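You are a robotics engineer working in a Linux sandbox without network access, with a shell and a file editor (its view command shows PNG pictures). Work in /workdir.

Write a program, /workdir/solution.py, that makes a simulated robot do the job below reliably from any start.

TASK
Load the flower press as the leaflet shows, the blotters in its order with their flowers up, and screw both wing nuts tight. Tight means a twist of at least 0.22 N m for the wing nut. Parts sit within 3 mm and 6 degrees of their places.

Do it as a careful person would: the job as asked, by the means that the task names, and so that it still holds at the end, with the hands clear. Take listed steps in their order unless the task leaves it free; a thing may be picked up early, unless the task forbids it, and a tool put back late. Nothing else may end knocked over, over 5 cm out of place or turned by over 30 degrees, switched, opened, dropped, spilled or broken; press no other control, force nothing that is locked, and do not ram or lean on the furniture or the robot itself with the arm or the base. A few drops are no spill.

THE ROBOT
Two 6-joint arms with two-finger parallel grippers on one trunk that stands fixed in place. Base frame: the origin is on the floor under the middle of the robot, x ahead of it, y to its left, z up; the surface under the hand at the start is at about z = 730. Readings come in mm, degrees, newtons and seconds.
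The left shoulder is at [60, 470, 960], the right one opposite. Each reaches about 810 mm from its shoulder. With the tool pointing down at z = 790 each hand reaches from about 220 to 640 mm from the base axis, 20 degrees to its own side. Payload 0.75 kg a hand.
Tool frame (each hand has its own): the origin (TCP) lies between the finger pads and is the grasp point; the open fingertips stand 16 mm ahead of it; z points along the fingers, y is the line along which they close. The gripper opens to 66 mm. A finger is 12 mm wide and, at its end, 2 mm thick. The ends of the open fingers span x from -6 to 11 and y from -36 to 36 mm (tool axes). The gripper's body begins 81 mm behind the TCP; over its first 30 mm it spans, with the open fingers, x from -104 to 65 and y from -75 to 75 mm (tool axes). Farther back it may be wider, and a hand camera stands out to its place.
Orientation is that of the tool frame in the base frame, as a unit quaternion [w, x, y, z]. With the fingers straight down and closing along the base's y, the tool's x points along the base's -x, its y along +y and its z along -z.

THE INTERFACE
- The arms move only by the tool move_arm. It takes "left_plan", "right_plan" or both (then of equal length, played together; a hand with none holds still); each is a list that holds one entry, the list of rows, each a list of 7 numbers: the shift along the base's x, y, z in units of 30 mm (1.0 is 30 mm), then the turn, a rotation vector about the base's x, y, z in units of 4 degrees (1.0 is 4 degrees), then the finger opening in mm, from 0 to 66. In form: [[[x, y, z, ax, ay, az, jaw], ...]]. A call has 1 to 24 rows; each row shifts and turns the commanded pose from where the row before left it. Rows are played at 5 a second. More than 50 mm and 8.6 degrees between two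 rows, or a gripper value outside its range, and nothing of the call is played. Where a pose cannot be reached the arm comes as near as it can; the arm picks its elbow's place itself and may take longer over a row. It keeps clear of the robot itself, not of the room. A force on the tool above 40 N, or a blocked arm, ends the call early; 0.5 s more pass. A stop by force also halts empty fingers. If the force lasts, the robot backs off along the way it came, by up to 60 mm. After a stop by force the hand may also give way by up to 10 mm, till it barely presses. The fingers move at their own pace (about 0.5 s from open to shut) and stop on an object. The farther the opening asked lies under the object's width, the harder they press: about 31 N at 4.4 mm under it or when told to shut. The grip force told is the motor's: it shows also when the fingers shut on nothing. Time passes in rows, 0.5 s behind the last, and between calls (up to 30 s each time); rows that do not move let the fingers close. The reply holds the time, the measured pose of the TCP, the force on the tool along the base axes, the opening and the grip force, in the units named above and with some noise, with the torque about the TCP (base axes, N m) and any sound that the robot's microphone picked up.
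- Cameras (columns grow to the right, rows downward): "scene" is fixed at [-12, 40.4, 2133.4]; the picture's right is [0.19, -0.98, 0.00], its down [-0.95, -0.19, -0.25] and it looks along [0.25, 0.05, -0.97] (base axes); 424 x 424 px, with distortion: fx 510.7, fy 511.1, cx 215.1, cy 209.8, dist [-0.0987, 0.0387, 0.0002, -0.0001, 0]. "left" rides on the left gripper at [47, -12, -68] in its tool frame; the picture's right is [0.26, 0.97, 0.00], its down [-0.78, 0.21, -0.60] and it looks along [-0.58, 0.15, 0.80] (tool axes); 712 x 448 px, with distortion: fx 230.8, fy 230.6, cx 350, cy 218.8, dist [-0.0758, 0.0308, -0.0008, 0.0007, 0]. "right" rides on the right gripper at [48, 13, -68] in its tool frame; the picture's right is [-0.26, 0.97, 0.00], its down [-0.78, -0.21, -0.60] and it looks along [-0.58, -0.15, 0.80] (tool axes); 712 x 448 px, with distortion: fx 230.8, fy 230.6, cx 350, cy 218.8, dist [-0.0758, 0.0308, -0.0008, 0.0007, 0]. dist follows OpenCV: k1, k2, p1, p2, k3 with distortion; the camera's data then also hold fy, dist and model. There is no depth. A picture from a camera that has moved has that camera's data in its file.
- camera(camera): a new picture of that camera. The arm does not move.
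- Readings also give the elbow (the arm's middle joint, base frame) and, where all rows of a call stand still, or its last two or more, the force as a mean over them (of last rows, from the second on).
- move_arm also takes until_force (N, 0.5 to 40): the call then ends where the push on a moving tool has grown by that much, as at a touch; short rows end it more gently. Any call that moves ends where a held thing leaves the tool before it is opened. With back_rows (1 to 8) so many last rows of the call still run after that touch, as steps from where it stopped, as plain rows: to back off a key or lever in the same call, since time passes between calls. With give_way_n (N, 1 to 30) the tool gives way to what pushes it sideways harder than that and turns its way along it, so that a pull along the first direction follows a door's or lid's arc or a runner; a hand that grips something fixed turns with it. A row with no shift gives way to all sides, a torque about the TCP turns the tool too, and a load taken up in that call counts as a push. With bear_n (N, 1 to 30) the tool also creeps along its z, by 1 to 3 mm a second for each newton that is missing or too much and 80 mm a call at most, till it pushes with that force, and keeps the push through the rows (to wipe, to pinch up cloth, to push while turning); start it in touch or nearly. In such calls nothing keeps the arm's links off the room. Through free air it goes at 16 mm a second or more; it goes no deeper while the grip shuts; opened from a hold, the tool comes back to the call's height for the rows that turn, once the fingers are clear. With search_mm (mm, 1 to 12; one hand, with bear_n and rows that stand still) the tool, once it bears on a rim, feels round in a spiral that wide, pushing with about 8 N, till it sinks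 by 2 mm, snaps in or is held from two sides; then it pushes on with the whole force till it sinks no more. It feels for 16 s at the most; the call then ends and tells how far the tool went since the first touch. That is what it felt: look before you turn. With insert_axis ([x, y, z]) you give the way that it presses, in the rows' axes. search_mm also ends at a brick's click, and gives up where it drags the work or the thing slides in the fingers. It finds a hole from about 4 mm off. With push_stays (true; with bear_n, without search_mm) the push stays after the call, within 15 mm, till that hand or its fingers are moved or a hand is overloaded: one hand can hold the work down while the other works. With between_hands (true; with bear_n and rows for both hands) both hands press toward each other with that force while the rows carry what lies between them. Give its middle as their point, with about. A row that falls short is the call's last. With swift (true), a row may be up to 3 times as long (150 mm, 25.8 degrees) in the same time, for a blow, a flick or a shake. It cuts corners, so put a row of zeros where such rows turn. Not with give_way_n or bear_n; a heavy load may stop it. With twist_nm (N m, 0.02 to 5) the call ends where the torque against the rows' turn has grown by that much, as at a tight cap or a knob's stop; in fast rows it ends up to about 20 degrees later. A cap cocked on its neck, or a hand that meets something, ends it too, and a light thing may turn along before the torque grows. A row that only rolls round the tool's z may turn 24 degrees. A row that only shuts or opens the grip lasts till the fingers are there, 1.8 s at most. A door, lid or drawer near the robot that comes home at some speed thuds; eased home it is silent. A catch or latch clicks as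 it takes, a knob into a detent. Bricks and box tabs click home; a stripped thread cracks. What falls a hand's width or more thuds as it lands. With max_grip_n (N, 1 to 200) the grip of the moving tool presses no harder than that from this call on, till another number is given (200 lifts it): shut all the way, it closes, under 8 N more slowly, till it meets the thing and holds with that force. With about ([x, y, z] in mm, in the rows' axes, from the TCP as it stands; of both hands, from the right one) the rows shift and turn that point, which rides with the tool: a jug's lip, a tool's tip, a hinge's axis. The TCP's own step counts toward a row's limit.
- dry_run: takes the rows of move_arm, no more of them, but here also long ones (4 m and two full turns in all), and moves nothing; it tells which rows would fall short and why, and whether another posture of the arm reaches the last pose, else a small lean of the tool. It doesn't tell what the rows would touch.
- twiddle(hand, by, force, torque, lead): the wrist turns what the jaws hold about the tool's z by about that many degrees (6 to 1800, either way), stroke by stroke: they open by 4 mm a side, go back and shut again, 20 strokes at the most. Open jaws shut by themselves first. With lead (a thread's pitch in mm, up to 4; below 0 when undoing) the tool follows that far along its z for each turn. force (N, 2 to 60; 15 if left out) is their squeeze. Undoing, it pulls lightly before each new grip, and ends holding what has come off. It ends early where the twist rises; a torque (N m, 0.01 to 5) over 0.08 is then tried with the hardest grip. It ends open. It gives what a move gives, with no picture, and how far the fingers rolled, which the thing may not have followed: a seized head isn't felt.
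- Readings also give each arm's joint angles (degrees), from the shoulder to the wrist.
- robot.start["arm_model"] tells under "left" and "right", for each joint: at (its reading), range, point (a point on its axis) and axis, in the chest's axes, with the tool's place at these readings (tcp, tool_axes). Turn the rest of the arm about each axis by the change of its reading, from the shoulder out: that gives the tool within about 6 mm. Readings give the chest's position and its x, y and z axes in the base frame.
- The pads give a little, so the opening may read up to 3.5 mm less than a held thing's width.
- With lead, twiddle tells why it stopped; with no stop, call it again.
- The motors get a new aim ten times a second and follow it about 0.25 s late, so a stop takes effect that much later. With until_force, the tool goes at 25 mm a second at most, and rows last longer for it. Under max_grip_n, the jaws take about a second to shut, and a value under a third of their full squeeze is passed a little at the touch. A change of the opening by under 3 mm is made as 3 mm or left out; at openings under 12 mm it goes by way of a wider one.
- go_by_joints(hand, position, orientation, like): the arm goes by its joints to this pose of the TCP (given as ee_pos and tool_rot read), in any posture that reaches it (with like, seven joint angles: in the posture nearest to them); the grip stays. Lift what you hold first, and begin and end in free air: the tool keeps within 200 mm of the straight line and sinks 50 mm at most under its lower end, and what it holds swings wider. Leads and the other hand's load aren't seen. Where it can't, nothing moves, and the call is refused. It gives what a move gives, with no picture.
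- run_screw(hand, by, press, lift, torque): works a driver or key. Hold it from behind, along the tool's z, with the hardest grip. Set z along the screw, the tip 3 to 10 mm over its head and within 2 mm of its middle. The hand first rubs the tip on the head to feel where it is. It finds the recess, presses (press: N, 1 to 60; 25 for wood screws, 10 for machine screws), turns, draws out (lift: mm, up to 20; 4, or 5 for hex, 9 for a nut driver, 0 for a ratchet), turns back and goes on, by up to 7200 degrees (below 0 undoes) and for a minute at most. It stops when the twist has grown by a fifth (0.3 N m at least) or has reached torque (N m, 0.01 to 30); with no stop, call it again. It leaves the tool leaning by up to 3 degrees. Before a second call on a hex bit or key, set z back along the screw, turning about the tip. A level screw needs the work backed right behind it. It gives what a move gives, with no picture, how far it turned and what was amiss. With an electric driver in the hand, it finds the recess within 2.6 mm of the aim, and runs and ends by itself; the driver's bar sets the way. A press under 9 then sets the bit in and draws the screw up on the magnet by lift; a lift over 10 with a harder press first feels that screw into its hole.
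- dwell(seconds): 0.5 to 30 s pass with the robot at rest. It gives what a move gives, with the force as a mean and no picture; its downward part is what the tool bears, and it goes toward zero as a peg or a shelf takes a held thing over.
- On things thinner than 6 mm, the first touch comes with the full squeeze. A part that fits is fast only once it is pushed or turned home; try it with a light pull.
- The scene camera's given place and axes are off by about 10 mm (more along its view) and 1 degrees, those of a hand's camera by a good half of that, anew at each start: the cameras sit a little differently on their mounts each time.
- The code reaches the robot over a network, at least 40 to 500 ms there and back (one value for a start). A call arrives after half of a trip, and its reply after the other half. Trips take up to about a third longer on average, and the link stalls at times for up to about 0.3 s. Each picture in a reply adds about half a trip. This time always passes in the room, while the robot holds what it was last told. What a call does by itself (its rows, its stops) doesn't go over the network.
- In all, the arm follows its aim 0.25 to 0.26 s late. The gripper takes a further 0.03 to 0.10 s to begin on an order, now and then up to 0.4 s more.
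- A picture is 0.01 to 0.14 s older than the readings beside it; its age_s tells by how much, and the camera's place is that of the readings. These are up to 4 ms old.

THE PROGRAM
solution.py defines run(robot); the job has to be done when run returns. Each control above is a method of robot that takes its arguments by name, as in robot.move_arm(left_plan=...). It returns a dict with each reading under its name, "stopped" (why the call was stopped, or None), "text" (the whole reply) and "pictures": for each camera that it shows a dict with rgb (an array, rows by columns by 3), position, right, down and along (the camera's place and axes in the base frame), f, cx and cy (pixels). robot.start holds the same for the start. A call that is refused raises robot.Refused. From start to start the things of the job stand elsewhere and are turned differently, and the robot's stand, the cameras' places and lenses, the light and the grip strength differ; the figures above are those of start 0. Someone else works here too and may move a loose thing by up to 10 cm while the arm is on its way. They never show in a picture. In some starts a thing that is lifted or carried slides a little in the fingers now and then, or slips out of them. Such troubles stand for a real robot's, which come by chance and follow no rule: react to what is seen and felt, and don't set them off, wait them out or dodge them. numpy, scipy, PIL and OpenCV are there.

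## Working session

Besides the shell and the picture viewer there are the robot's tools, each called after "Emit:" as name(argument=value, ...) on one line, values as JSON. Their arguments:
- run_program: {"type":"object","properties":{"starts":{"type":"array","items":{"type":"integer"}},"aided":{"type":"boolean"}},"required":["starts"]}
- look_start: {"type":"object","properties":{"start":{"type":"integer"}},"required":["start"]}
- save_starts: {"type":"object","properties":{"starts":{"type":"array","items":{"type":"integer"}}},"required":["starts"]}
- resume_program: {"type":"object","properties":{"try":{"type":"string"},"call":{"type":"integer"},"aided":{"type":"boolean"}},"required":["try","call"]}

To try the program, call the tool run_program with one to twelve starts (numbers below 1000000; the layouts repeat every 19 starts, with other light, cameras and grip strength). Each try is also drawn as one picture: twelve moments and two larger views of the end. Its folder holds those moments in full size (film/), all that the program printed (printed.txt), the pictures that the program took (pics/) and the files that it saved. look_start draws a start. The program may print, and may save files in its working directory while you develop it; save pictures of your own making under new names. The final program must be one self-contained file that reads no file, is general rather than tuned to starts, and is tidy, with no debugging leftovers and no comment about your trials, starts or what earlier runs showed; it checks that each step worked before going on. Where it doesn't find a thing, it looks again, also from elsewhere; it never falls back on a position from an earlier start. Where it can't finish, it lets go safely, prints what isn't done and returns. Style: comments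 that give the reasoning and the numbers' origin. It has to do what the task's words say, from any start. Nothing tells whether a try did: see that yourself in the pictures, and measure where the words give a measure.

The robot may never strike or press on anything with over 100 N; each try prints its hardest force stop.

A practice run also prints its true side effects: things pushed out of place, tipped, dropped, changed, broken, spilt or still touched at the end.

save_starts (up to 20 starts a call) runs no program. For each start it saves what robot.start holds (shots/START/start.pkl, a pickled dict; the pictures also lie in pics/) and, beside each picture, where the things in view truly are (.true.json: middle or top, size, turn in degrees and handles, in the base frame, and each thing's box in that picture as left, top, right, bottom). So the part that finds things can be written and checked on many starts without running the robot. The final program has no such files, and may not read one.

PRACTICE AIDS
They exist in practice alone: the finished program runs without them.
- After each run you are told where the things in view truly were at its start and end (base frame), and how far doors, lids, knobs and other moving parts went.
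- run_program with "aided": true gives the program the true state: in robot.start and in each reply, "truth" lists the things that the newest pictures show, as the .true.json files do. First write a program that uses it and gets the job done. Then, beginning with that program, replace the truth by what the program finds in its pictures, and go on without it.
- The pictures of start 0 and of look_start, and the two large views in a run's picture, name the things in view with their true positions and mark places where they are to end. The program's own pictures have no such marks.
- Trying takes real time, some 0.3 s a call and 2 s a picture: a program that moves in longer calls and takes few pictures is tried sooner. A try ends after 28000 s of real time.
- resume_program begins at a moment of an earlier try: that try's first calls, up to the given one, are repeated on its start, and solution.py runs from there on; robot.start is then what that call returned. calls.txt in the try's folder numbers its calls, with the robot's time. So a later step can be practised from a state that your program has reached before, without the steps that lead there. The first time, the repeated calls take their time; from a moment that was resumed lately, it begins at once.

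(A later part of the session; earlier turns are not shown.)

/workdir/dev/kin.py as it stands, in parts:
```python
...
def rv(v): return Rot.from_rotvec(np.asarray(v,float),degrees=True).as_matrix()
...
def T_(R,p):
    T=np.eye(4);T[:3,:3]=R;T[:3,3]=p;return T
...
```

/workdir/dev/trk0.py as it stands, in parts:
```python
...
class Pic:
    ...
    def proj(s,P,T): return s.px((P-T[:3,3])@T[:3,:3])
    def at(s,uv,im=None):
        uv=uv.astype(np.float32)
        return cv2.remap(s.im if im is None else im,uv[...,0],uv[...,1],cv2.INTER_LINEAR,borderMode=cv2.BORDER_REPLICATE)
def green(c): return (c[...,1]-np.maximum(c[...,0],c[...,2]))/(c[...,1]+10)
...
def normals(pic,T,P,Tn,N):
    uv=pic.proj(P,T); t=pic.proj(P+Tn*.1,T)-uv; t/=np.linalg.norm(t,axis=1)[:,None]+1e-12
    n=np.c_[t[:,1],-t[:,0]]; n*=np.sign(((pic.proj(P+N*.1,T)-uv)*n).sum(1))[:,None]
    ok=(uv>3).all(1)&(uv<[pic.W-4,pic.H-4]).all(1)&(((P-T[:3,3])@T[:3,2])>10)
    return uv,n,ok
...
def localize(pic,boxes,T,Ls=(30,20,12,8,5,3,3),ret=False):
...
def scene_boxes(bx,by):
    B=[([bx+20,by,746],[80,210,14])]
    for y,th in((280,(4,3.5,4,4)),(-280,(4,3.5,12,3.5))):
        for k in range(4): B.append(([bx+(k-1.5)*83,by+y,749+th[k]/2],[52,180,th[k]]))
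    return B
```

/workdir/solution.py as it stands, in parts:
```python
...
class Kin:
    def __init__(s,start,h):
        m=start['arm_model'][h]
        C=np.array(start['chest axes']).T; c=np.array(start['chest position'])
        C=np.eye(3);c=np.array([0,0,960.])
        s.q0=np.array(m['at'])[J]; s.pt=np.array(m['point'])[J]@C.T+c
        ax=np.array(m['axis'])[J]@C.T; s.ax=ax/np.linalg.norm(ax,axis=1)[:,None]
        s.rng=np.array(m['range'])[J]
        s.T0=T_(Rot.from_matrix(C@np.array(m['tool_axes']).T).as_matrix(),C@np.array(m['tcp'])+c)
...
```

View /workdir/tmp/b.png

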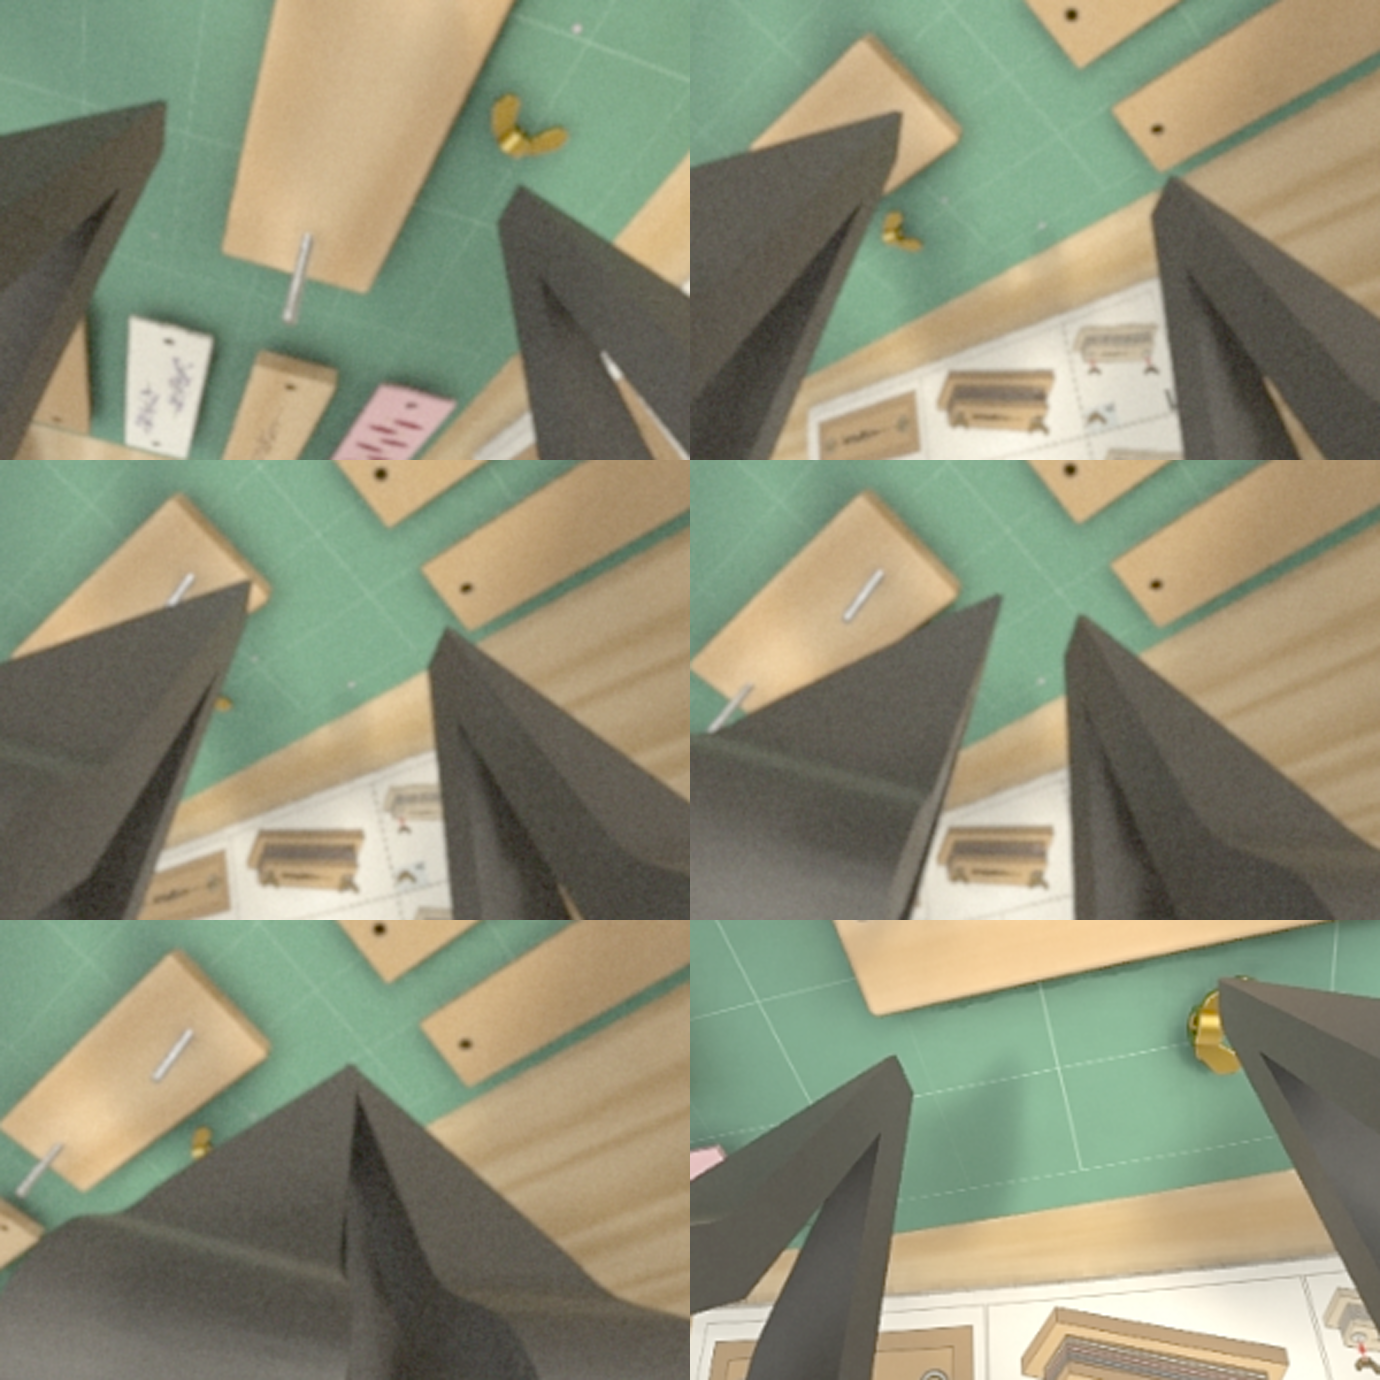

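```bash
cd /workdir; cat > tmp/an5.py <<'EOF'
import sys; sys.path.insert(0,'dev')
from trk0 import *
from scipy.optimize import least_squares
np.set_printoptions(suppress=True,linewidth=200,precision=3)
def finger(g,jaw):
    xa,xb,a,b,c,th,ya=g
    P=[];Tn=[];N=[];I=[]
    for s in(-1,1):
        y=s*jaw/2
        L=np.arange(3,32,1.5)[:,None]
        d=np.array([-a,s*ya,-1]);P.append(np.array([xb,y,16])+L*d);Tn.append(np.tile(d,(len(L),1)));N.append(np.tile([0,-s,0],(len(L),1)));I.append(np.zeros(len(L)))
        d=np.array([b,s*c,-1]);P.append(np.array([xa,y+s*th,16])+L*d);Tn.append(np.tile(d,(len(L),1)));N.append(np.tile([.5,s*.5,.3],(len(L),1)));I.append(np.ones(len(L)))
        L=np.linspace(.25,.75,6)[:,None]
        P.append(np.array([xb,y,16])+L*[xa-xb,0,0]);Tn.append(np.tile([1,0,0],(len(L),1)));N.append(np.tile([0,-s,0],(len(L),1)));I.append(np.ones(len(L))*2)
    return np.vstack(P),np.vstack(Tn),np.vstack(N),np.concatenate(I)
def fsearch(pic,uv,n,L):
    t=np.arange(-L-3,L+3.1,.5); c=pic.at(uv[:,None]+n[:,None]*t[None,:,None])
    v=c.max(2); gr=(c[:,7:-5]-c[:,5:-7]).mean(2)
    ok=(v[:,:-12]<65)&(green(c[:,:-12])<.12)&(v[:,12:]>v[:,:-12]+30)
    t=t[6:-6]; sc=gr*ok*np.exp(-.5*(t/L)**2)
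    i=np.clip(sc.argmax(1),1,len(t)-2); k=np.arange(len(i))
    a,b,cc=gr[k,i-1],gr[k,i],gr[k,i+1]
    off=np.clip(.5*(a-cc)/np.minimum(a-2*b+cc,-1e-6),-1,1)
    return t[i]+off*.5,sc[k,i]>3
XN={'left':T_(rv([-31.2,-24.0,72.4]),[47.4,-12.9,-68.1]),'right':T_(rv([-25.73,-33.39,100.82]),[47.2,12.7,-66.8])}
G=[]
D=pickle.load(open('runs/004_start1/log.pkl','rb'))
P=[e for e in D['log'] if e['k']=='pic']
G.append(('left',[(Pic(e['pic']),e['r']['left_opening']) for e in [P[0],P[8],P[13],P[-5],P[-4],P[-3],P[-1]]]))
for i in range(19):
    S=pickle.load(open(f'shots/{i}/start.pkl','rb'))
    for h in XN: G.append((h,[(Pic(S['pictures'][h]),S[h+'_opening'])]))
g=np.array([6,-6,.25,.25,.5,1,0.]);x=np.zeros((len(G),6)); x[0,:3]=[7.4,-.5,-3.5]
def X(k,xx): return T_(rv(xx[3:])@XN[G[k][0]][:3,:3],XN[G[k][0]][:3,3]+xx[:3])
def measure(k,L):
    M=[]
    for pic,jaw in G[k][1]:
        Pp,Tn,N,I=finger(g,jaw);uv,n,ok=normals(pic,X(k,x[k]),Pp,Tn,N);d,o=fsearch(pic,uv,n,L);ok&=o
        if jaw<30 and G[k][0]=='left': ok[:len(ok)//2]&=I[:len(ok)//2]==1
        M.append((pic,jaw,uv+n*d[:,None],n,ok))
    return M
def rs(k,M,g,xx): return np.concatenate([((pic.proj(finger(g,jaw)[0],X(k,xx))-t)*n).sum(1)[ok] for pic,jaw,t,n,ok in M])
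for L in(20,14,10,6,4,3,3):
    M=measure(0,L)
    s=least_squares(lambda v:np.r_[rs(0,M,np.r_[v[0],-v[0],v[2:7]],v[7:]),v[10:]/.3,v[6]*100],np.r_[g,x[0]],loss='cauchy',f_scale=L/6)
    g=s.x[:7].copy();g[1]=-g[0];x[0]=s.x[7:];print(g,x[0],np.median(abs(s.fun)),len(s.fun))
for k in range(1,len(G)):
    for L in(30,20,14,10,6,4,3):
        M=measure(k,L)
        s=least_squares(lambda v:np.r_[rs(k,M,g,v),v[3:]/.3,v[:3]/5],x[k],loss='cauchy',f_scale=L/6);x[k]=s.x
    print(k,G[k][0],x[k],'%.2f'%np.median(abs(s.fun)),len(s.fun))
print(np.median(x[1::2],0),np.median(x[2::2],0),x.std(0))
ims=[]
for k,j in((0,0),(0,4),(0,5),(1,0),(2,0),(8,0)):
    pic,jaw=G[k][1][j]; im=cv2.resize((255*(pic.rgb[:,:,::-1]/255.)**.55).astype(np.uint8),None,fx=2,fy=2)
    for u in pic.proj(finger(g,jaw)[0],X(k,x[k])): cv2.circle(im,tuple((u*2+.5).round().astype(int).tolist()),1,(0,0,255),-1)
    ims.append(im[240:640,400:1040])
cv2.imwrite('tmp/b.png',np.vstack([np.hstack(ims[r*2:r*2+2]) for r in range(3)]))
EOF
python3 tmp/an5.py
```

```text
[ 4.83  -4.83   0.358  0.202  0.456  2.287  0.092] [ 4.05  -0.761  0.931 -0.092 -0.008 -0.147] 0.13933759983125507 616
[ 4.763 -4.763  0.354  0.205  0.444  2.362  0.1  ] [ 4.203 -0.685  0.944 -0.051 -0.013 -0.126] 0.11870502552207185 614
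[ 4.784 -4.784  0.355  0.205  0.446  2.187  0.1  ] [ 4.125 -0.762  0.963 -0.073 -0.009 -0.165] 0.10944283473878555 614
[ 4.779 -4.779  0.353  0.208  0.441  2.149  0.099] [ 4.112 -0.792  0.953 -0.074 -0.003 -0.187] 0.1110960846945645 610
[ 4.817 -4.817  0.353  0.206  0.445  1.999  0.099] [ 4.059 -0.833  0.98  -0.086 -0.002 -0.212] 0.10113528521788767 610
[ 4.843 -4.843  0.351  0.205  0.445  1.934  0.099] [ 4.041 -0.86   0.972 -0.1   -0.001 -0.221] 0.10140025843722564 610
[ 4.83  -4.83   0.352  0.205  0.446  1.947  0.099] [ 4.041 -0.844  0.967 -0.095 -0.    -0.209] 0.11721789203800467 610
1 left [-4.43   9.857 11.312 -0.128 -0.145  1.234] 0.13 70
2 right [-0.34  -0.925  2.557  0.046 -0.302  0.029] 0.14 67
3 left [ 4.121 -0.496  0.899  0.033 -0.063 -0.095] 0.09 97
4 right [  4.337  -3.803 -13.697   0.068  -0.958  -0.398] 0.08 98
5 left [-7.15   0.561 -0.417 -0.012 -0.677  0.018] 0.11 52
6 right [ 0.966  2.225  0.13  -0.003  0.01  -0.006] 0.02 12
7 left [ 0.884 -2.628 -2.055 -0.023  0.007 -0.341] 0.10 98
8 right [ 3.529  3.358 -1.049 -0.052 -0.439  0.742] 0.13 97
9 left [-7.857  7.995  5.644 -0.002 -0.761  0.219] 0.09 95
10 right [ 0.834  0.177  1.898  0.306 -0.771 -0.566] 0.13 98
11 left [-0.201  6.583 -0.534 -0.599  0.395  0.004] 0.11 97
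12 right [-6.842  6.555 -5.768  0.037 -0.8   -0.137] 0.15 98
13 left [-9.543  3.599  1.362 -0.737 -0.269 -0.031] 0.12 98
14 right [-2.6   -2.807 -5.728  0.061 -0.694 -0.055] 0.11 95
15 left [-3.459 -2.884 -6.177 -0.529 -0.072  0.201] 0.18 90
16 right [-9.497 -6.956  6.467 -0.05  -0.045  0.447] 0.17 97
17 left [ 1.25  -0.342 -4.03   0.106 -0.362 -0.025] 0.16 97
18 right [-0.533 -0.344 -7.052  0.433 -0.253 -0.048] 0.12 98
19 left [ 0.962 -3.061 -4.582  0.234  0.013 -0.172] 0.08 98
20 right [-3.843 -2.779 -3.554  0.004 -0.228  0.429] 0.12 97
21 left [ 1.133 -2.111 -1.844 -0.364 -0.661  0.003] 0.08 98
22 right [ 4.281  4.615 -2.789  0.037 -0.799  0.051] 0.08 97
23 left [-6.333 -2.233  1.187 -0.005 -0.537  0.256] 0.13 94
24 right [-4.684  7.085 -7.464  0.025 -0.904 -0.136] 0.10 96
25 left [  4.926  -0.385 -11.508   0.4    -0.178   0.009] 0.12 95
26 right [-6.277 -2.125  3.002  0.607 -0.116 -0.575] 0.13 97
27 left [ 6.725 -2.561 -3.135  0.121 -0.698 -0.648] 0.11 97
28 right [-1.838 -6.192 -2.201 -0.193 -0.316 -0.475] 0.11 97
29 left [-8.591  1.54   1.97   0.033 -0.371  0.005] 0.12 97
30 right [ 1.614  7.368  5.563 -0.38   0.021  0.011] 0.10 98
31 left [-3.579 -2.644  2.443 -0.068 -1.202 -0.118] 0.11 81
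32 right [-7.64  -6.095 -0.04  -0.032  0.445 -0.043] 0.17 98
33 left [-9.511 -1.014 -3.684 -0.072 -0.259 -0.017] 0.17 97
34 right [-6.555  2.153 14.354  0.103 -0.382 -0.542] 0.13 98
35 left [-2.852 -4.209  1.736  0.004  0.02   0.004] 0.11 48
36 right [ 7.529 -0.2    0.274 -0.053  0.006  0.023] 0.11 32
37 left [ 1.901 -1.632 -8.505 -0.037  0.014  0.53 ] 0.12 97
38 right [ 3.58   1.499 -9.709  0.464  0.007 -0.675] 0.09 96
[-2.852 -1.014 -0.534 -0.012 -0.259  0.004] [-0.533 -0.2   -1.049  0.037 -0.302 -0.048] [4.865 4.053 5.589 0.262 0.371 0.37 ]
```

View /workdir/tmp/b.png

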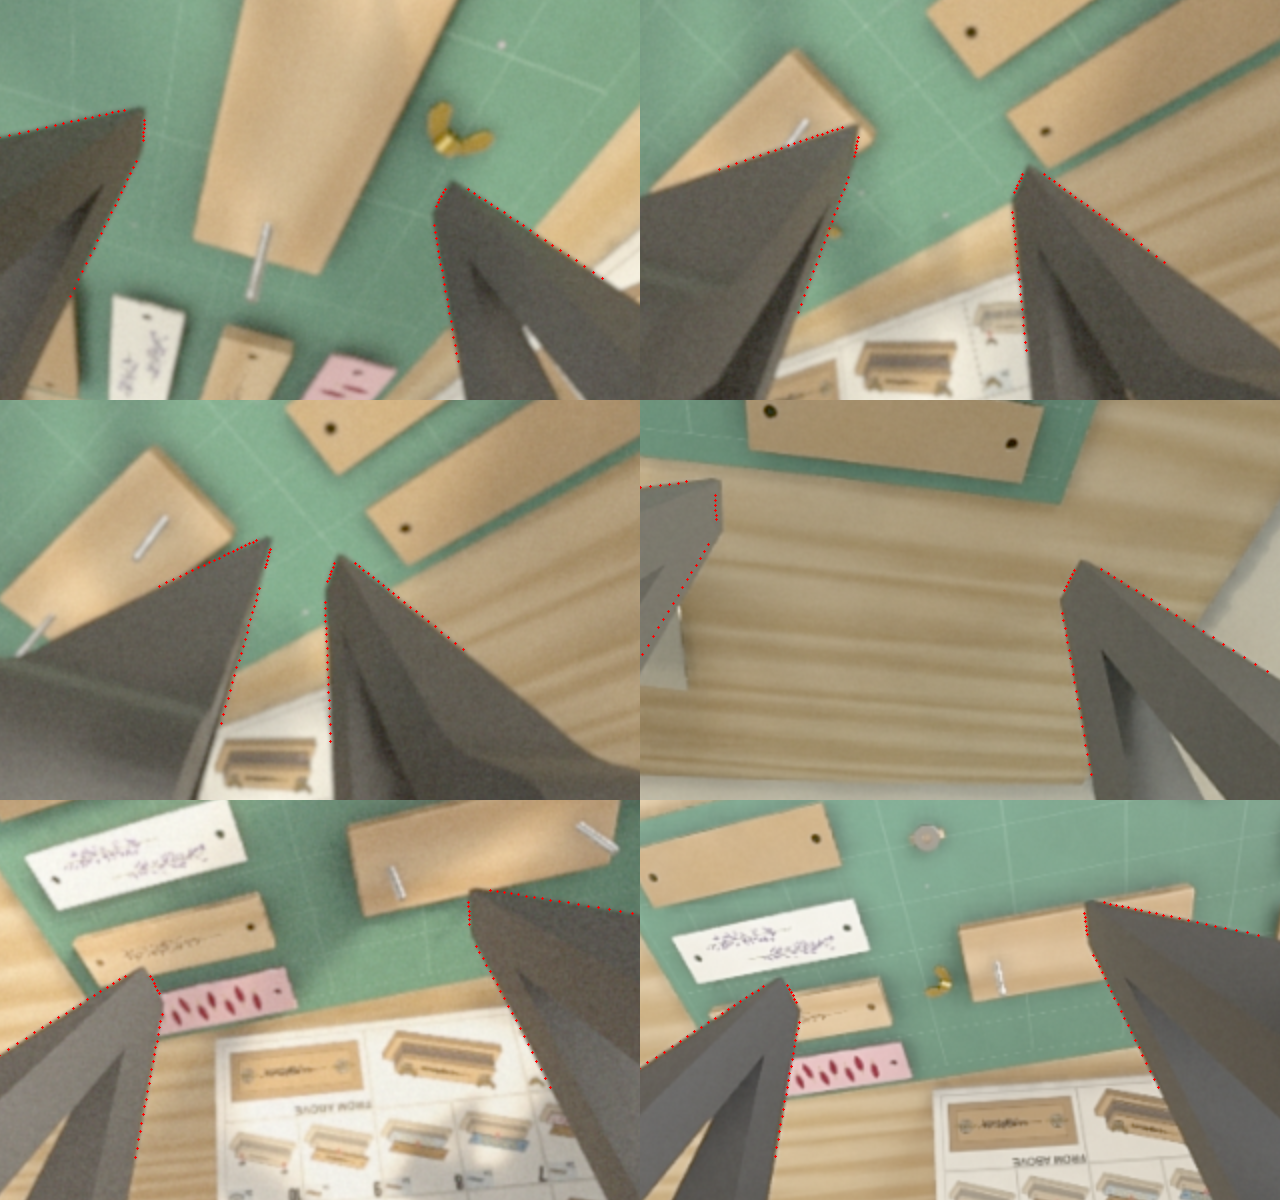

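```bash
cd /workdir; cat > tmp/an6.py <<'EOF'
import sys,json,glob; sys.path.insert(0,'dev')
from trk0 import *
np.set_printoptions(suppress=True,linewidth=200,precision=2)
B=scene_boxes(380,30)
def load(f):
    p=json.load(open(f.replace('.png','.json')));p['rgb']=cv2.imread(f)[:,:,::-1].copy();return Pic(p)
pics=[load(f) for f in sorted(glob.glob('runs/003_start1/pics/*_right.png'))[1:]+sorted(glob.glob('runs/004_start1/pics/*_left.png'))[1:]]
s=1.8
xs=np.arange(570,190,-1/s);ys=np.arange(460,-400,-1/s)
Pw=np.stack(np.broadcast_arrays(xs[:,None],ys[None,:],739.),-1)
acc=np.zeros(Pw.shape);W=np.zeros(Pw.shape[:2])+1e-12
for k,pic in enumerate(pics):
    T,o=localize(pic,B,pic.T,ret=True);T,o=localize(pic,B,T,(8,5,3,3),ret=True)
    if (abs(o['r'])<.5).sum()<150: continue
    uv=pic.proj(Pw,T);c=pic.at(uv,pic.rgb.astype(np.float32));d=np.linalg.norm(Pw-T[:3,3],axis=2)
    gm=cv2.erode((green(pic.im)>.15).astype(np.uint8),np.ones((3,3))).astype(np.float32)
    ok=(uv>1).all(2)&(uv<[710,446]).all(2)&((Pw-T[:3,3])@T[:3,2]>10)&(pic.at(uv,gm)>.9)
    w=ok*((T[2,3]-739)/d**2)**6*(30 if k<9 else 1)*1e12
    hp=pic.im[...,0]/cv2.medianBlur(pic.im[...,0].astype(np.uint8),9).clip(10)
    acc+=w[...,None]*pic.at(uv,hp.astype(np.float32))[...,None];W+=w
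im=((acc/W[...,None]-.9)*600).clip(0,255).astype(np.uint8)
for x in range(200,570,50): cv2.putText(im,str(x-380),(0,int((570-x)*s)),0,.4,(0,255,255))
for y in range(-370,460,50): cv2.putText(im,str(y-30),(int((460-y)*s),12),0,.4,(0,255,255))
cv2.imwrite('tmp/b.png',im)
m=acc[...,0]/W; m[W<1e-9]=np.nan
from scipy.signal import find_peaks
a=np.nanmean(m,1);i,_=find_peaks(np.nan_to_num(a,nan=1),prominence=.015);print(xs[i]-380,a[i])
a=np.nanmean(m,0);i,_=find_peaks(np.nan_to_num(a,nan=1),prominence=.015);print(ys[i]-30,a[i])
EOF
python3 tmp/an6.py
```

```text
[ 149.44   99.44   86.11   70.56   65.     49.44    0.    -11.67  -18.33  -50.    -80.56 -100.   -150.56 -170.  ] [1.05 1.05 1.01 1.   0.98 1.07 1.11 1.01 1.   1.06 1.01 1.03 1.05 1.02]
[ 409.44  400.    357.22  350.    345.    300.    263.33  250.    186.67  150.56  100.     50.    -50.56 -100.   -150.56 -195.56 -233.89 -250.56 -300.   -350.56 -368.89 -400.56] [1.07 1.03 1.   1.09 1.01 1.02 1.   1.06 1.   1.1  1.02 1.08 1.1  1.02 1.12 0.95 0.99 1.05 1.03 1.07 1.   1.11]/workdir/tmp/an6.py:27: RuntimeWarning: Mean of empty slice
  a=np.nanmean(m,1);i,_=find_peaks(np.nan_to_num(a,nan=1),prominence=.015);print(xs[i]-380,a[i])
/workdir/tmp/an6.py:28: RuntimeWarning: Mean of empty slice
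  a=np.nanmean(m,0);i,_=find_peaks(np.nan_to_num(a,nan=1),prominence=.015);print(ys[i]-30,a[i])
```

View /workdir/tmp/b.png

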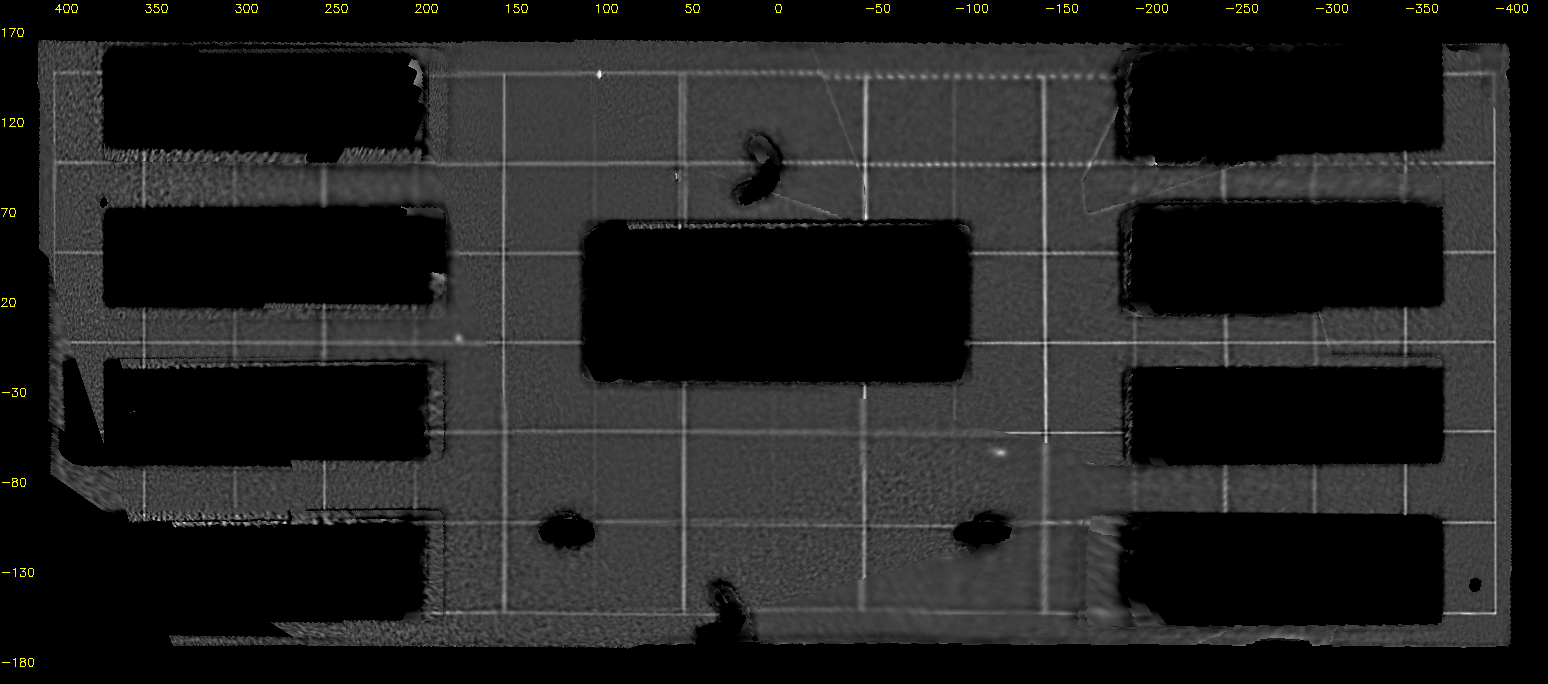

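```bash
cd /workdir; mkdir -p src
cat > src/10_geom.py <<'EOF'
import cv2
import numpy as np

HANDS = ("left", "right")
EX, EY, EZ = np.eye(3)
DOWN = np.diag([-1.0, 1.0, -1.0])  # fingers straight down, closing along the base's y


# ---------------------------------------------------------------- geometry (mm and degrees)

def rot(vec):
    """Rotation matrix of a rotation vector."""
    return cv2.Rodrigues(np.radians(np.asarray(vec, float)))[0]


def rotvec(R):
    """Rotation vector of a matrix; OpenCV rounds tiny turns to zero, so those go by the sine."""
    sine = np.array([R[2, 1] - R[1, 2], R[0, 2] - R[2, 0], R[1, 0] - R[0, 1]]) / 2
    if np.trace(R[:3, :3]) > 2.9999:
        return np.degrees(sine)
    return np.degrees(cv2.Rodrigues(np.ascontiguousarray(R[:3, :3]))[0].ravel())


def pose(R=np.eye(3), p=(0, 0, 0)):
    T = np.eye(4)
    T[:3, :3], T[:3, 3] = R, p
    return T


def inv(T):
    return pose(T[:3, :3].T, -T[:3, :3].T @ T[:3, 3])


def apply(T, points):
    return np.asarray(points, float) @ T[:3, :3].T + T[:3, 3]


def moved(T, step):
    """T shifted by step[:3] and turned about its own origin by step[3:], in the outer axes."""
    return pose(rot(step[3:]) @ T[:3, :3], T[:3, 3] + step[:3])


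def shifted(T, shift):
    return pose(T[:3, :3], T[:3, 3] + shift)


def gap(T, origin):
    """The step that takes origin to T: moved(origin, gap(T, origin)) is T."""
    return np.r_[T[:3, 3] - origin[:3, 3], rotvec(T[:3, :3] @ origin[:3, :3].T)]


def unit(v):
    return v / (np.linalg.norm(v, axis=-1, keepdims=True) + 1e-12)


def norm(v):
    return float(np.linalg.norm(v))


def wrap(angle, period=360.0):
    return (angle + period / 2) % period - period / 2


def heading(v):
    return float(np.degrees(np.arctan2(v[1], v[0])))


def angle_between(a, b):
    return float(np.degrees(np.arccos(np.clip(unit(a) @ unit(b), -1, 1))))


def nearest_rotation(M):
    u, _, vt = np.linalg.svd(np.asarray(M, float))
    return u @ vt


def from_quaternion(q):
    w, v = q[0], np.array(q[1:], float)
    return rot(unit(v) * 2 * np.degrees(np.arctan2(norm(v), w)))


def spread(shift, turn):
    """Covariance of a pose from the deviations of its shift and its turn."""
    return np.diag(np.r_[np.broadcast_to(shift, 3), np.broadcast_to(turn, 3)].astype(float) ** 2)


def lever(arm):
    """How a step of a pose shows as a step of a point that rides on it, arm away."""
    x, y, z = np.radians(arm)
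    A = np.eye(6)
    A[:3, 3:] = [[0, z, -y], [-z, 0, x], [y, -x, 0]]
    return A


def both_axes(R):
    return np.kron(np.eye(2), R[:3, :3])


EOF
cat > src/20_vision.py <<'EOF'
# ---------------------------------------------------------------- pictures and edge fitting

def greenness(c):
    """About 0.3 on the mat in any light, 0.05 or less on everything that lies on it."""
    return (c[..., 1] - np.maximum(c[..., 0], c[..., 2])) / (c[..., 1] + 10)


def is_green(c):
    return greenness(c) > 0.15


def is_solid(c):
    return (greenness(c) < 0.10) & (c.max(-1) > 60)


def is_dark(c):
    return (c.max(-1) < 105) & (np.ptp(c, axis=-1) < 0.3 * c.max(-1) + 4)


def is_brass(c):
    """Brass has next to no blue; wood and card have 0.4 to 0.5 of their red."""
    return (c[..., 2] < 0.3 * c[..., 0]) & (c[..., 1] > 0.55 * c[..., 0]) & (c[..., 1] < 1.15 * c[..., 0])


# For each kind of edge: whether the colours just inside and just outside of it fit.
EDGE_TESTS = {
    "solid": lambda a, b: is_solid(a) & is_green(b),
    "mat": lambda a, b: is_green(a) & is_solid(b),
    "finger": lambda a, b: is_dark(a) & (b.max(-1) > a.max(-1) + 25),
    "hole": lambda a, b: a.sum(-1) < 0.75 * b.sum(-1),
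    "held": lambda a, b: is_solid(a) & ~is_dark(a) & ~is_dark(b),
}


class View:
    """A picture, with the pose T of its camera and that pose's covariance."""

    def __init__(self, picture):
        self.rgb = np.asarray(picture["rgb"])
        self.smooth = cv2.GaussianBlur(self.rgb.astype(np.float32), (0, 0), 0.7)
        axes = np.c_[picture["right"], picture["down"], picture["along"]]
        self.T = pose(nearest_rotation(axes), picture["position"])
        self.cov = spread(10, 4)
        self.focal = np.array([picture["f"], picture.get("fy", picture["f"])])
        self.centre = np.array([picture["cx"], picture["cy"]])
        self.dist = np.array(picture.get("dist", np.zeros(5)), float)
        self.size = np.array(self.rgb.shape[1::-1])

    def project(self, points, T=None):
        """Pixels of points; those behind the camera land far outside the picture."""
        T = self.T if T is None else T
        local = (points - T[:3, 3]) @ T[:3, :3]
        xy = local[..., :2] / np.maximum(local[..., 2:], 1e-3)
        xy = np.where(local[..., 2:] > 1, np.clip(xy, -5, 5), 5)
        x, y = xy[..., 0], xy[..., 1]
        k1, k2, p1, p2, k3 = self.dist
        r2 = x * x + y * y
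        radial = 1 + r2 * (k1 + r2 * (k2 + r2 * k3))
        u = x * radial + 2 * p1 * x * y + p2 * (r2 + 2 * x * x)
        v = y * radial + 2 * p2 * x * y + p1 * (r2 + 2 * y * y)
        return np.stack([u, v], -1) * self.focal + self.centre

    def rays(self, pixels):
        K = np.array([[self.focal[0], 0, self.centre[0]], [0, self.focal[1], self.centre[1]], [0, 0, 1]])
        xy = cv2.undistortPointsIter(np.array(pixels, float).reshape(-1, 1, 2), K, self.dist, None, None,
                                     (cv2.TERM_CRITERIA_COUNT, 30, 0))[:, 0]
        return unit(np.c_[xy, np.ones(len(xy))] @ self.T[:3, :3].T)

    def inside(self, pixels, margin=2):
        return ((pixels >= margin) & (pixels <= self.size - 1 - margin)).all(-1)

    def sample(self, pixels, image=None):
        """Interpolated values at an array of pixels of any shape."""
        image = self.smooth if image is None else image
        flat = np.asarray(pixels, np.float32).reshape(-1, 2)
        rows = np.zeros((len(flat) // 1024 + 1, 1024, 2), np.float32)  # remap wants a map under 32k a side
        rows.reshape(-1, 2)[:len(flat)] = np.clip(flat, -10, 5000)
        values = cv2.remap(image, rows, None, cv2.INTER_LINEAR, borderMode=cv2.BORDER_REPLICATE)
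        return values.reshape(-1, *image.shape[2:])[:len(flat)].reshape(pixels.shape[:-1] + image.shape[2:])

    def find_edges(self, kind, pixels, normals, reach):
        """Search along each normal for an edge of this kind: (offset in pixels, found)."""
        t = np.arange(-reach - 3, reach + 3.1, 0.5)
        line = pixels[:, None] + normals[:, None] * t[None, :, None]
        if kind == "line":
            # The grid is faint, so average along it; a line is a ridge in the red, on green.
            along = (normals[:, ::-1] * [1, -1])[:, None]
            colours = np.mean([self.sample(line + along * k) for k in (-3, -1.5, 0, 1.5, 3)], 0)
            level = colours[..., 0] + colours[..., 1] + colours[..., 2]
            sides = level[:, 1:-11], level[:, 11:-1]
            strength = level[:, 6:-6] - (sides[0] + sides[1]) / 2
            fits = is_green(colours[:, :-12]) & is_green(colours[:, 12:])
            fits &= level[:, 6:-6] - np.maximum(*sides) > 0.012 * level[:, 6:-6] + 2
        else:
            colours = self.sample(line)
            strength = np.linalg.norm(colours[:, 7:-5] - colours[:, 5:-7], axis=2)
            fits = EDGE_TESTS[kind](colours[:, :-12], colours[:, 12:]) & (strength > 5)
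        t = t[6:-6]
        peak = np.zeros_like(fits)
        peak[:, 1:-1] = (strength[:, 1:-1] >= strength[:, :-2]) & (strength[:, 1:-1] >= strength[:, 2:])
        score = np.where(fits & peak, strength, 0) * np.exp(-0.5 * (t / reach) ** 2)
        best, rows = np.clip(score.argmax(1), 1, len(t) - 2), np.arange(len(pixels))
        before, at, after = (strength[rows, best + k] for k in (-1, 0, 1))
        fraction = np.clip((before - after) / np.minimum(2 * (before - 2 * at + after), -1e-6), -1, 1)
        offset = t[best] + fraction / 2
        return offset, (score[rows, best] > 0) & self.inside(pixels + normals * offset[:, None], 3)


def segment(kind, start, end, outward, step):
    """Samples of a straight edge: (kind, points, tangents, outward directions)."""
    start, end = np.array(start, float), np.array(end, float)
    count = max(2, int(norm(end - start) / step))
    points = start + (np.arange(count)[:, None] + 0.5) / count * (end - start)
    return kind, points, np.tile(unit(end - start), (count, 1)), np.tile(np.array(outward, float), (count, 1))


def ring(count):
    angles = (np.arange(count) + 0.5) * 2 * np.pi / count
    return np.c_[np.cos(angles), np.sin(angles), np.zeros(count)]


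def circle(kind, centre, radius, count):
    radial = ring(count)
    return kind, np.array(centre, float) + radius * radial, np.cross(EZ, radial), radial


def box_outline(kind, half, low, high, eye, step):
    """Silhouette of an upright box seen from above: the lower edge of a side that shows, else the upper."""
    edges = []
    for axis in (0, 1):
        for side in (-1, 1):
            outward, along = side * np.eye(3)[axis], np.eye(3)[1 - axis] * (half[1 - axis] - 2)
            middle = outward * half[axis] + EZ * (low if eye[axis] * side > half[axis] else high)
            edges.append(segment(kind, middle - along, middle + along, outward, step))
    return edges


class Body:
    """A rigid thing with a pose T, that pose's covariance, and edges(eye) in its own frame."""

    def __init__(self, T, cov):
        self.T, self.cov = T, cov
        self.seen = self.expected = 0  # edge samples that the last fit matched, and had in view

    def edges(self, eye):
        raise NotImplementedError


def match_edges(view, body, reach):
    """Pair the body's edge samples with edges in the picture: (points, pixels, normals), samples in view."""
    edges = body.edges(apply(inv(body.T), view.T[:3, 3]))
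    eye, matches, in_view = inv(body.T) @ view.T, [], 0
    for kind in sorted({edge[0] for edge in edges}):
        points, tangents, outward = (np.vstack([e[k] for e in edges if e[0] == kind]) for k in (1, 2, 3))
        pixels = view.project(points, eye)
        normals = unit(view.project(points + 0.1 * tangents, eye) - pixels)[:, ::-1] * [1, -1]
        normals *= np.sign(((view.project(points + 0.1 * outward, eye) - pixels) * normals).sum(1))[:, None]
        keep = view.inside(pixels, 3)
        if keep.any():
            points, pixels, normals = points[keep], pixels[keep], normals[keep]
            offset, found = view.find_edges(kind, pixels, normals, reach)
            matches.append((points[found], (pixels + normals * offset[:, None])[found], normals[found]))
            in_view += keep.sum()
    if not matches:
        return (np.zeros((0, 3)), np.zeros((0, 2)), np.zeros((0, 2))), 0
    return tuple(np.vstack([m[k] for m in matches]) for k in range(3)), in_view


def fit(views, bodies, reaches):
    """Adjust the poses of views and bodies to the edges in the pictures, searching ever closer.

    The poses and covariances at the call are the priors. Covariances are left as they are;
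    the information matrix of the result is returned, views first.
    """
    items = list(views) + list(bodies)
    priors = [item.T.copy() for item in items]
    prior_weight = np.zeros((6 * len(items),) * 2)
    for k, item in enumerate(items):
        prior_weight[6 * k:6 * k + 6, 6 * k:6 * k + 6] = np.linalg.inv(item.cov)
    for reach in reaches:
        pairs = [(i, len(views) + j, *match_edges(view, body, reach))
                 for i, view in enumerate(views) for j, body in enumerate(bodies)]
        for _ in range(3):
            H = prior_weight.copy()
            slope = prior_weight @ np.concatenate([gap(item.T, prior) for item, prior in zip(items, priors)])
            for body in bodies:
                body.seen = body.expected = 0
            for i, j, (points, pixels, normals), in_view in pairs:
                view, body = items[i], items[j]
                body.expected += in_view
                if not len(points):
                    continue
                world = apply(body.T, points)
                probes = world + 0.01 * np.r_[np.zeros((1, 3)), np.eye(3)][:, None]
                errors = ((view.project(probes) - pixels) * normals).sum(-1)
                error, gradient = errors[0], (errors[1:] - errors[0]).T / 0.01
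                jacobian = np.hstack([-gradient, -np.radians(np.cross(world - view.T[:3, 3], gradient)),
                                      gradient, np.radians(np.cross(world - body.T[:3, 3], gradient))])
                # Edges are found to 0.2 px, but neighbours err alike: count each as 0.6 px.
                weight = 1 / (1 + (error / max(0.7, reach / 4)) ** 2) ** 2 / max(0.6, reach / 6) ** 2
                index = np.r_[6 * i:6 * i + 6, 6 * j:6 * j + 6]
                H[np.ix_(index, index)] += jacobian.T @ (weight[:, None] * jacobian)
                slope[index] += jacobian.T @ (weight * error)
                body.seen += int((abs(error) < 1).sum())
            for item, step in zip(items, -np.linalg.solve(H, slope).reshape(-1, 6)):
                item.T = moved(item.T, step)
    return H


EOF
cat > tmp/an7.py <<'EOF'
import sys,json,glob,pickle,time
for f in ('src/10_geom.py','src/20_vision.py'): exec(open(f).read())
np.set_printoptions(suppress=True,linewidth=200,precision=2)
class Mat(Body):
    def edges(s,eye):
        return [segment('line',[x,-400,0],[x,400,0],EX,8) for x in range(-150,151,50)]+[segment('line',[-150,y,0],[150,y,0],EY,8) for y in (-400,-350,-250,-150,-50,50,150,250,350,400)]
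class Box(Body):
    def __init__(s,c,size):
        Body.__init__(s,pose(p=c),spread(.01,.01));s.size=np.array(size)/2
    def edges(s,eye): return box_outline('solid',s.size,-s.size[2],s.size[2],eye,5)
def boxes(bx,by):
    B=[([bx+20,by,746],[80,210,14])]
    for y,th in((280,(4,3.5,4,4)),(-280,(4,3.5,12,3.5))):
        for k in range(4): B.append(([bx+(k-1.5)*83,by+y,749+th[k]/2],[52,180,th[k]]))
    return [Box(*b) for b in B]
def load(f):
    p=json.load(open(f.replace('.png','.json')));p['rgb']=cv2.imread(f)[:,:,::-1].copy();return View(p)
fs=sorted(glob.glob('runs/003_start1/pics/*_right.png'))[1:]+sorted(glob.glob('runs/004_start1/pics/*_left.png'))[1:]
V=[];B=boxes(380,30);mat=Mat(pose(p=[380,30,739]),spread(.001,.001))
for f in fs:
    v=load(f);v.T0=v.T.copy();t=time.time();fit([v],B,(30,20,12,8,5,3));T1=v.T.copy();v.cov=spread(3,1)
    fit([v],B+[mat],(5,3,2));T2=v.T.copy()
    H=fit([v],[mat],(2,2))
    print(f[-14:],sum(b.seen for b in B),mat.seen,gap(v.T,T1),gap(v.T,T2),np.sqrt(np.diag(np.linalg.inv(H))[:6]),'%.1f'%(time.time()-t))
    if mat.seen>40: V.append((f,v.T0,v.T,H[:6,:6]))
pickle.dump(V,open('tmp/V.pkl','wb'))
EOF
python3 tmp/an7.py
```

```text
/003_right.png 278 193 [ 0.6   0.35  0.35 -0.01  0.12  0.02] [ 0.51  0.15  0.14 -0.01  0.09  0.  ] [0.91 0.35 0.31 0.05 0.18 0.02] 0.4
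/006_right.png 124 101 [ 4.99 -1.32  2.34  0.27  1.29 -0.02] [ 1.59 -0.14  0.46  0.03  0.4  -0.04] [1.37 0.36 0.38 0.07 0.33 0.04] 0.2
/008_right.png 218 164 [-1.74  0.    0.07  0.11 -0.61 -0.  ] [ 0.4   0.03  0.07  0.01  0.08 -0.02] [0.4  0.18 0.19 0.03 0.11 0.02] 0.3
/010_right.png 195 149 [-0.89 -0.76  0.92  0.29 -0.31  0.04] [ 0.29 -0.1   0.07  0.02  0.06 -0.01] [0.35 0.19 0.13 0.03 0.1  0.02] 0.3
/014_right.png 183 215 [ 0.33 -0.35  1.12  0.27 -0.1  -0.12] [ 0.74 -0.71  1.41  0.33  0.21 -0.02] [0.15 0.13 0.1  0.03 0.05 0.02] 0.4
/016_right.png 152 196 [-0.03 -0.42  1.44  0.37 -0.13 -0.08] [-0.08 -0.1   0.01  0.03 -0.03  0.02] [0.15 0.13 0.1  0.03 0.05 0.02] 0.3
/020_right.png 104 143 [-0.35 -2.38  3.1   0.88  0.26  0.33] [-0.07 -0.21 -0.04  0.04 -0.04  0.02] [0.1  0.24 0.2  0.06 0.05 0.03] 0.3
/024_right.png 278 255 [-1.1  -0.86 -1.08  0.41 -0.36 -0.04] [-0.22  0.   -0.19  0.02 -0.08 -0.01] [0.2  0.12 0.17 0.03 0.05 0.02] 0.5
/026_right.png 168 192 [-1.01 -0.56 -0.98  0.45 -0.34 -0.18] [-0.39  0.04 -0.27  0.02 -0.14 -0.02] [0.17 0.1  0.13 0.03 0.06 0.02] 0.4
/028_right.png 521 270 [-1.84 -0.44 -0.45  0.18 -0.46  0.01] [-0.67 -0.48 -0.44  0.13 -0.17  0.  ] [0.32 0.2  0.25 0.04 0.07 0.02] 0.5
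s/004_left.png 318 220 [ 1.04 -0.44  1.75  0.1   0.29 -0.05] [ 0.14  0.37  0.   -0.1   0.02 -0.05] [0.33 0.25 0.13 0.06 0.07 0.03] 0.4
s/014_left.png 311 214 [ 0.67 -0.17  1.64  0.04  0.17 -0.05] [ 0.08  0.57 -0.06 -0.15  0.01 -0.04] [0.36 0.26 0.13 0.06 0.08 0.03] 0.4
s/035_left.png 320 217 [ 1.38 -0.21  1.87  0.05  0.42 -0.04] [ 0.34  0.56  0.02 -0.15  0.07 -0.07] [0.3  0.22 0.11 0.05 0.07 0.03] 0.4
s/056_left.png 315 228 [ 1.13 -0.72  1.75  0.11  0.34 -0.03] [ 0.17  0.35  0.03 -0.1   0.04 -0.04] [0.31 0.22 0.12 0.05 0.07 0.03] 0.4
s/077_left.png 312 214 [ 0.82 -0.42  1.77  0.13  0.25 -0.  ] [ 0.07  0.4   0.11 -0.08  0.02 -0.01] [0.39 0.25 0.15 0.06 0.08 0.03] 0.4
s/098_left.png 311 215 [ 1.37 -0.41  1.89  0.11  0.39 -0.05] [ 0.12  0.45  0.05 -0.12  0.02 -0.06] [0.33 0.24 0.13 0.06 0.07 0.03] 0.4
s/118_left.png 311 217 [ 0.72 -0.28  1.54  0.08  0.21 -0.02] [ 0.23  0.43 -0.01 -0.11  0.05 -0.03] [0.32 0.23 0.13 0.06 0.07 0.03] 0.4
s/147_left.png 315 213 [ 1.64 -0.41  1.74  0.1   0.46 -0.05] [ 0.27  0.42  0.   -0.12  0.05 -0.06] [0.32 0.24 0.12 0.06 0.07 0.03] 0.4
s/149_left.png 276 233 [-0.24 -1.14  1.93  0.17 -0.08 -0.04] [ 0.02  0.3  -0.01 -0.08 -0.   -0.04] [0.21 0.15 0.1  0.04 0.05 0.02] 0.4
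s/152_left.png 252 166 [-0.51 -2.62  1.77  0.19 -0.15 -0.  ] [-0.13  0.3   0.01 -0.08 -0.03 -0.  ] [0.33 0.21 0.17 0.07 0.07 0.05] 0.4
s/154_left.png 207 160 [-0.46 -2.52  1.91  0.25 -0.25 -0.08] [ 0.46  0.39 -0.09 -0.1   0.07 -0.08] [0.41 0.24 0.22 0.08 0.08 0.05] 0.3
s/156_left.png 220 234 [ 0.63 -0.16  0.71 -0.01  0.05  0.1 ] [ 0.15  0.04  0.16 -0.01 -0.01  0.04] [0.23 0.17 0.11 0.03 0.06 0.02] 0.4
s/159_left.png 214 280 [-1.46  0.22 -0.22  0.08 -0.47 -0.01] [-0.1   0.08 -0.07 -0.01 -0.04 -0.01] [0.2  0.17 0.12 0.03 0.05 0.02] 0.4
s/161_left.png 122 200 [-0.7  -0.11  0.56 -0.03 -0.26 -0.05] [-0.28 -0.11  0.17  0.02 -0.06  0.02] [0.19 0.16 0.11 0.04 0.05 0.02] 0.3
s/163_left.png 152 95 [ 0.8  -2.63  1.21  0.07  0.55 -0.05] [ 0.71 -2.34  1.21  0.01  0.49 -0.03] [0.24 1.7  0.28 0.12 0.07 0.05] 0.3
s/165_left.png 212 156 [ 0.88 -2.56  2.2   0.29  0.36 -0.02] [-0.23  0.    1.86  0.28  0.05  0.  ] [0.3  0.24 0.27 0.08 0.07 0.04] 0.3
s/168_left.png 488 181 [-0.14  0.45 -0.22 -0.16 -0.09 -0.04] [-0.18  0.34 -0.2  -0.11 -0.08 -0.03] [0.4  0.21 0.23 0.05 0.11 0.02] 0.5
s/170_left.png 341 169 [-0.48  0.07 -0.13 -0.05 -0.22 -0.06] [-0.38  0.04 -0.14 -0.03 -0.17 -0.04] [0.21 0.14 0.18 0.04 0.08 0.02] 0.5
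s/174_left.png 158 63 [ 0.15 -0.46  0.01  0.08 -0.04  0.02] [ 0.15 -0.19  0.09  0.01 -0.03  0.04] [0.28 0.24 0.13 0.07 0.08 0.06] 0.3
s/177_left.png 287 208 [ 0.34 -0.08  0.35  0.02  0.08 -0.03] [ 0.15 -0.03  0.08  0.01  0.02 -0.02] [0.19 0.25 0.2  0.06 0.05 0.04] 0.4
s/180_left.png 198 137 [ 2.18  0.19  2.1   0.25 -0.04 -0.33] [ 1.45  0.41  2.35  0.33 -0.04 -0.21] [0.13 0.2  0.23 0.06 0.05 0.05] 0.3
s/182_left.png 187 154 [ 2.11 -0.64  4.56  0.4   0.46 -0.2 ] [-0.91 -0.42  1.85  0.42 -0.29  0.11] [0.12 0.2  0.24 0.05 0.05 0.04] 0.3
s/184_left.png 7 62 [ 2.61  3.46  1.91 -0.8   0.29  0.72] [ 1.03  0.7   0.64 -0.32  0.26  0.17] [0.82 0.54 0.28 0.18 0.3  0.09] 0.2
s/186_left.png 115 98 [ 0.47 -0.06  1.07 -0.18 -0.24 -0.16] [-3.18  1.04  1.21 -0.4  -1.37  0.04] [0.52 0.24 0.35 0.11 0.22 0.04] 0.3
s/189_left.png 298 270 [-0.71  0.25  0.29 -0.07 -0.18 -0.04] [-0.04 -0.13  0.25  0.02 -0.04 -0.04] [0.48 0.37 0.18 0.06 0.09 0.03] 0.4
s/191_left.png 300 260 [-0.3  -0.41  0.44  0.06 -0.08 -0.02] [ 0.08 -0.47  0.3   0.08 -0.01 -0.03] [0.52 0.37 0.19 0.06 0.09 0.03] 0.4
s/193_left.png 334 255 [-0.05 -0.6   0.49  0.1  -0.04 -0.06] [ 0.01 -0.51  0.32  0.09 -0.02 -0.05] [0.59 0.39 0.2  0.06 0.11 0.03] 0.5
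s/195_left.png 388 234 [-1.26  0.17  0.21 -0.06 -0.28 -0.03] [-0.42 -0.08  0.18  0.   -0.1  -0.04] [0.64 0.4  0.19 0.07 0.12 0.02] 0.4
s/197_left.png 528 246 [-0.52  0.04  0.36 -0.03 -0.13 -0.04] [-0.33  0.06  0.18 -0.02 -0.09 -0.04] [0.64 0.38 0.19 0.06 0.12 0.02] 0.5
s/200_left.png 297 251 [-0.21 -0.03  0.45 -0.01 -0.08 -0.03] [-0.08 -0.08  0.27  0.01 -0.04 -0.03] [0.53 0.4  0.2  0.07 0.09 0.03] 0.5
```

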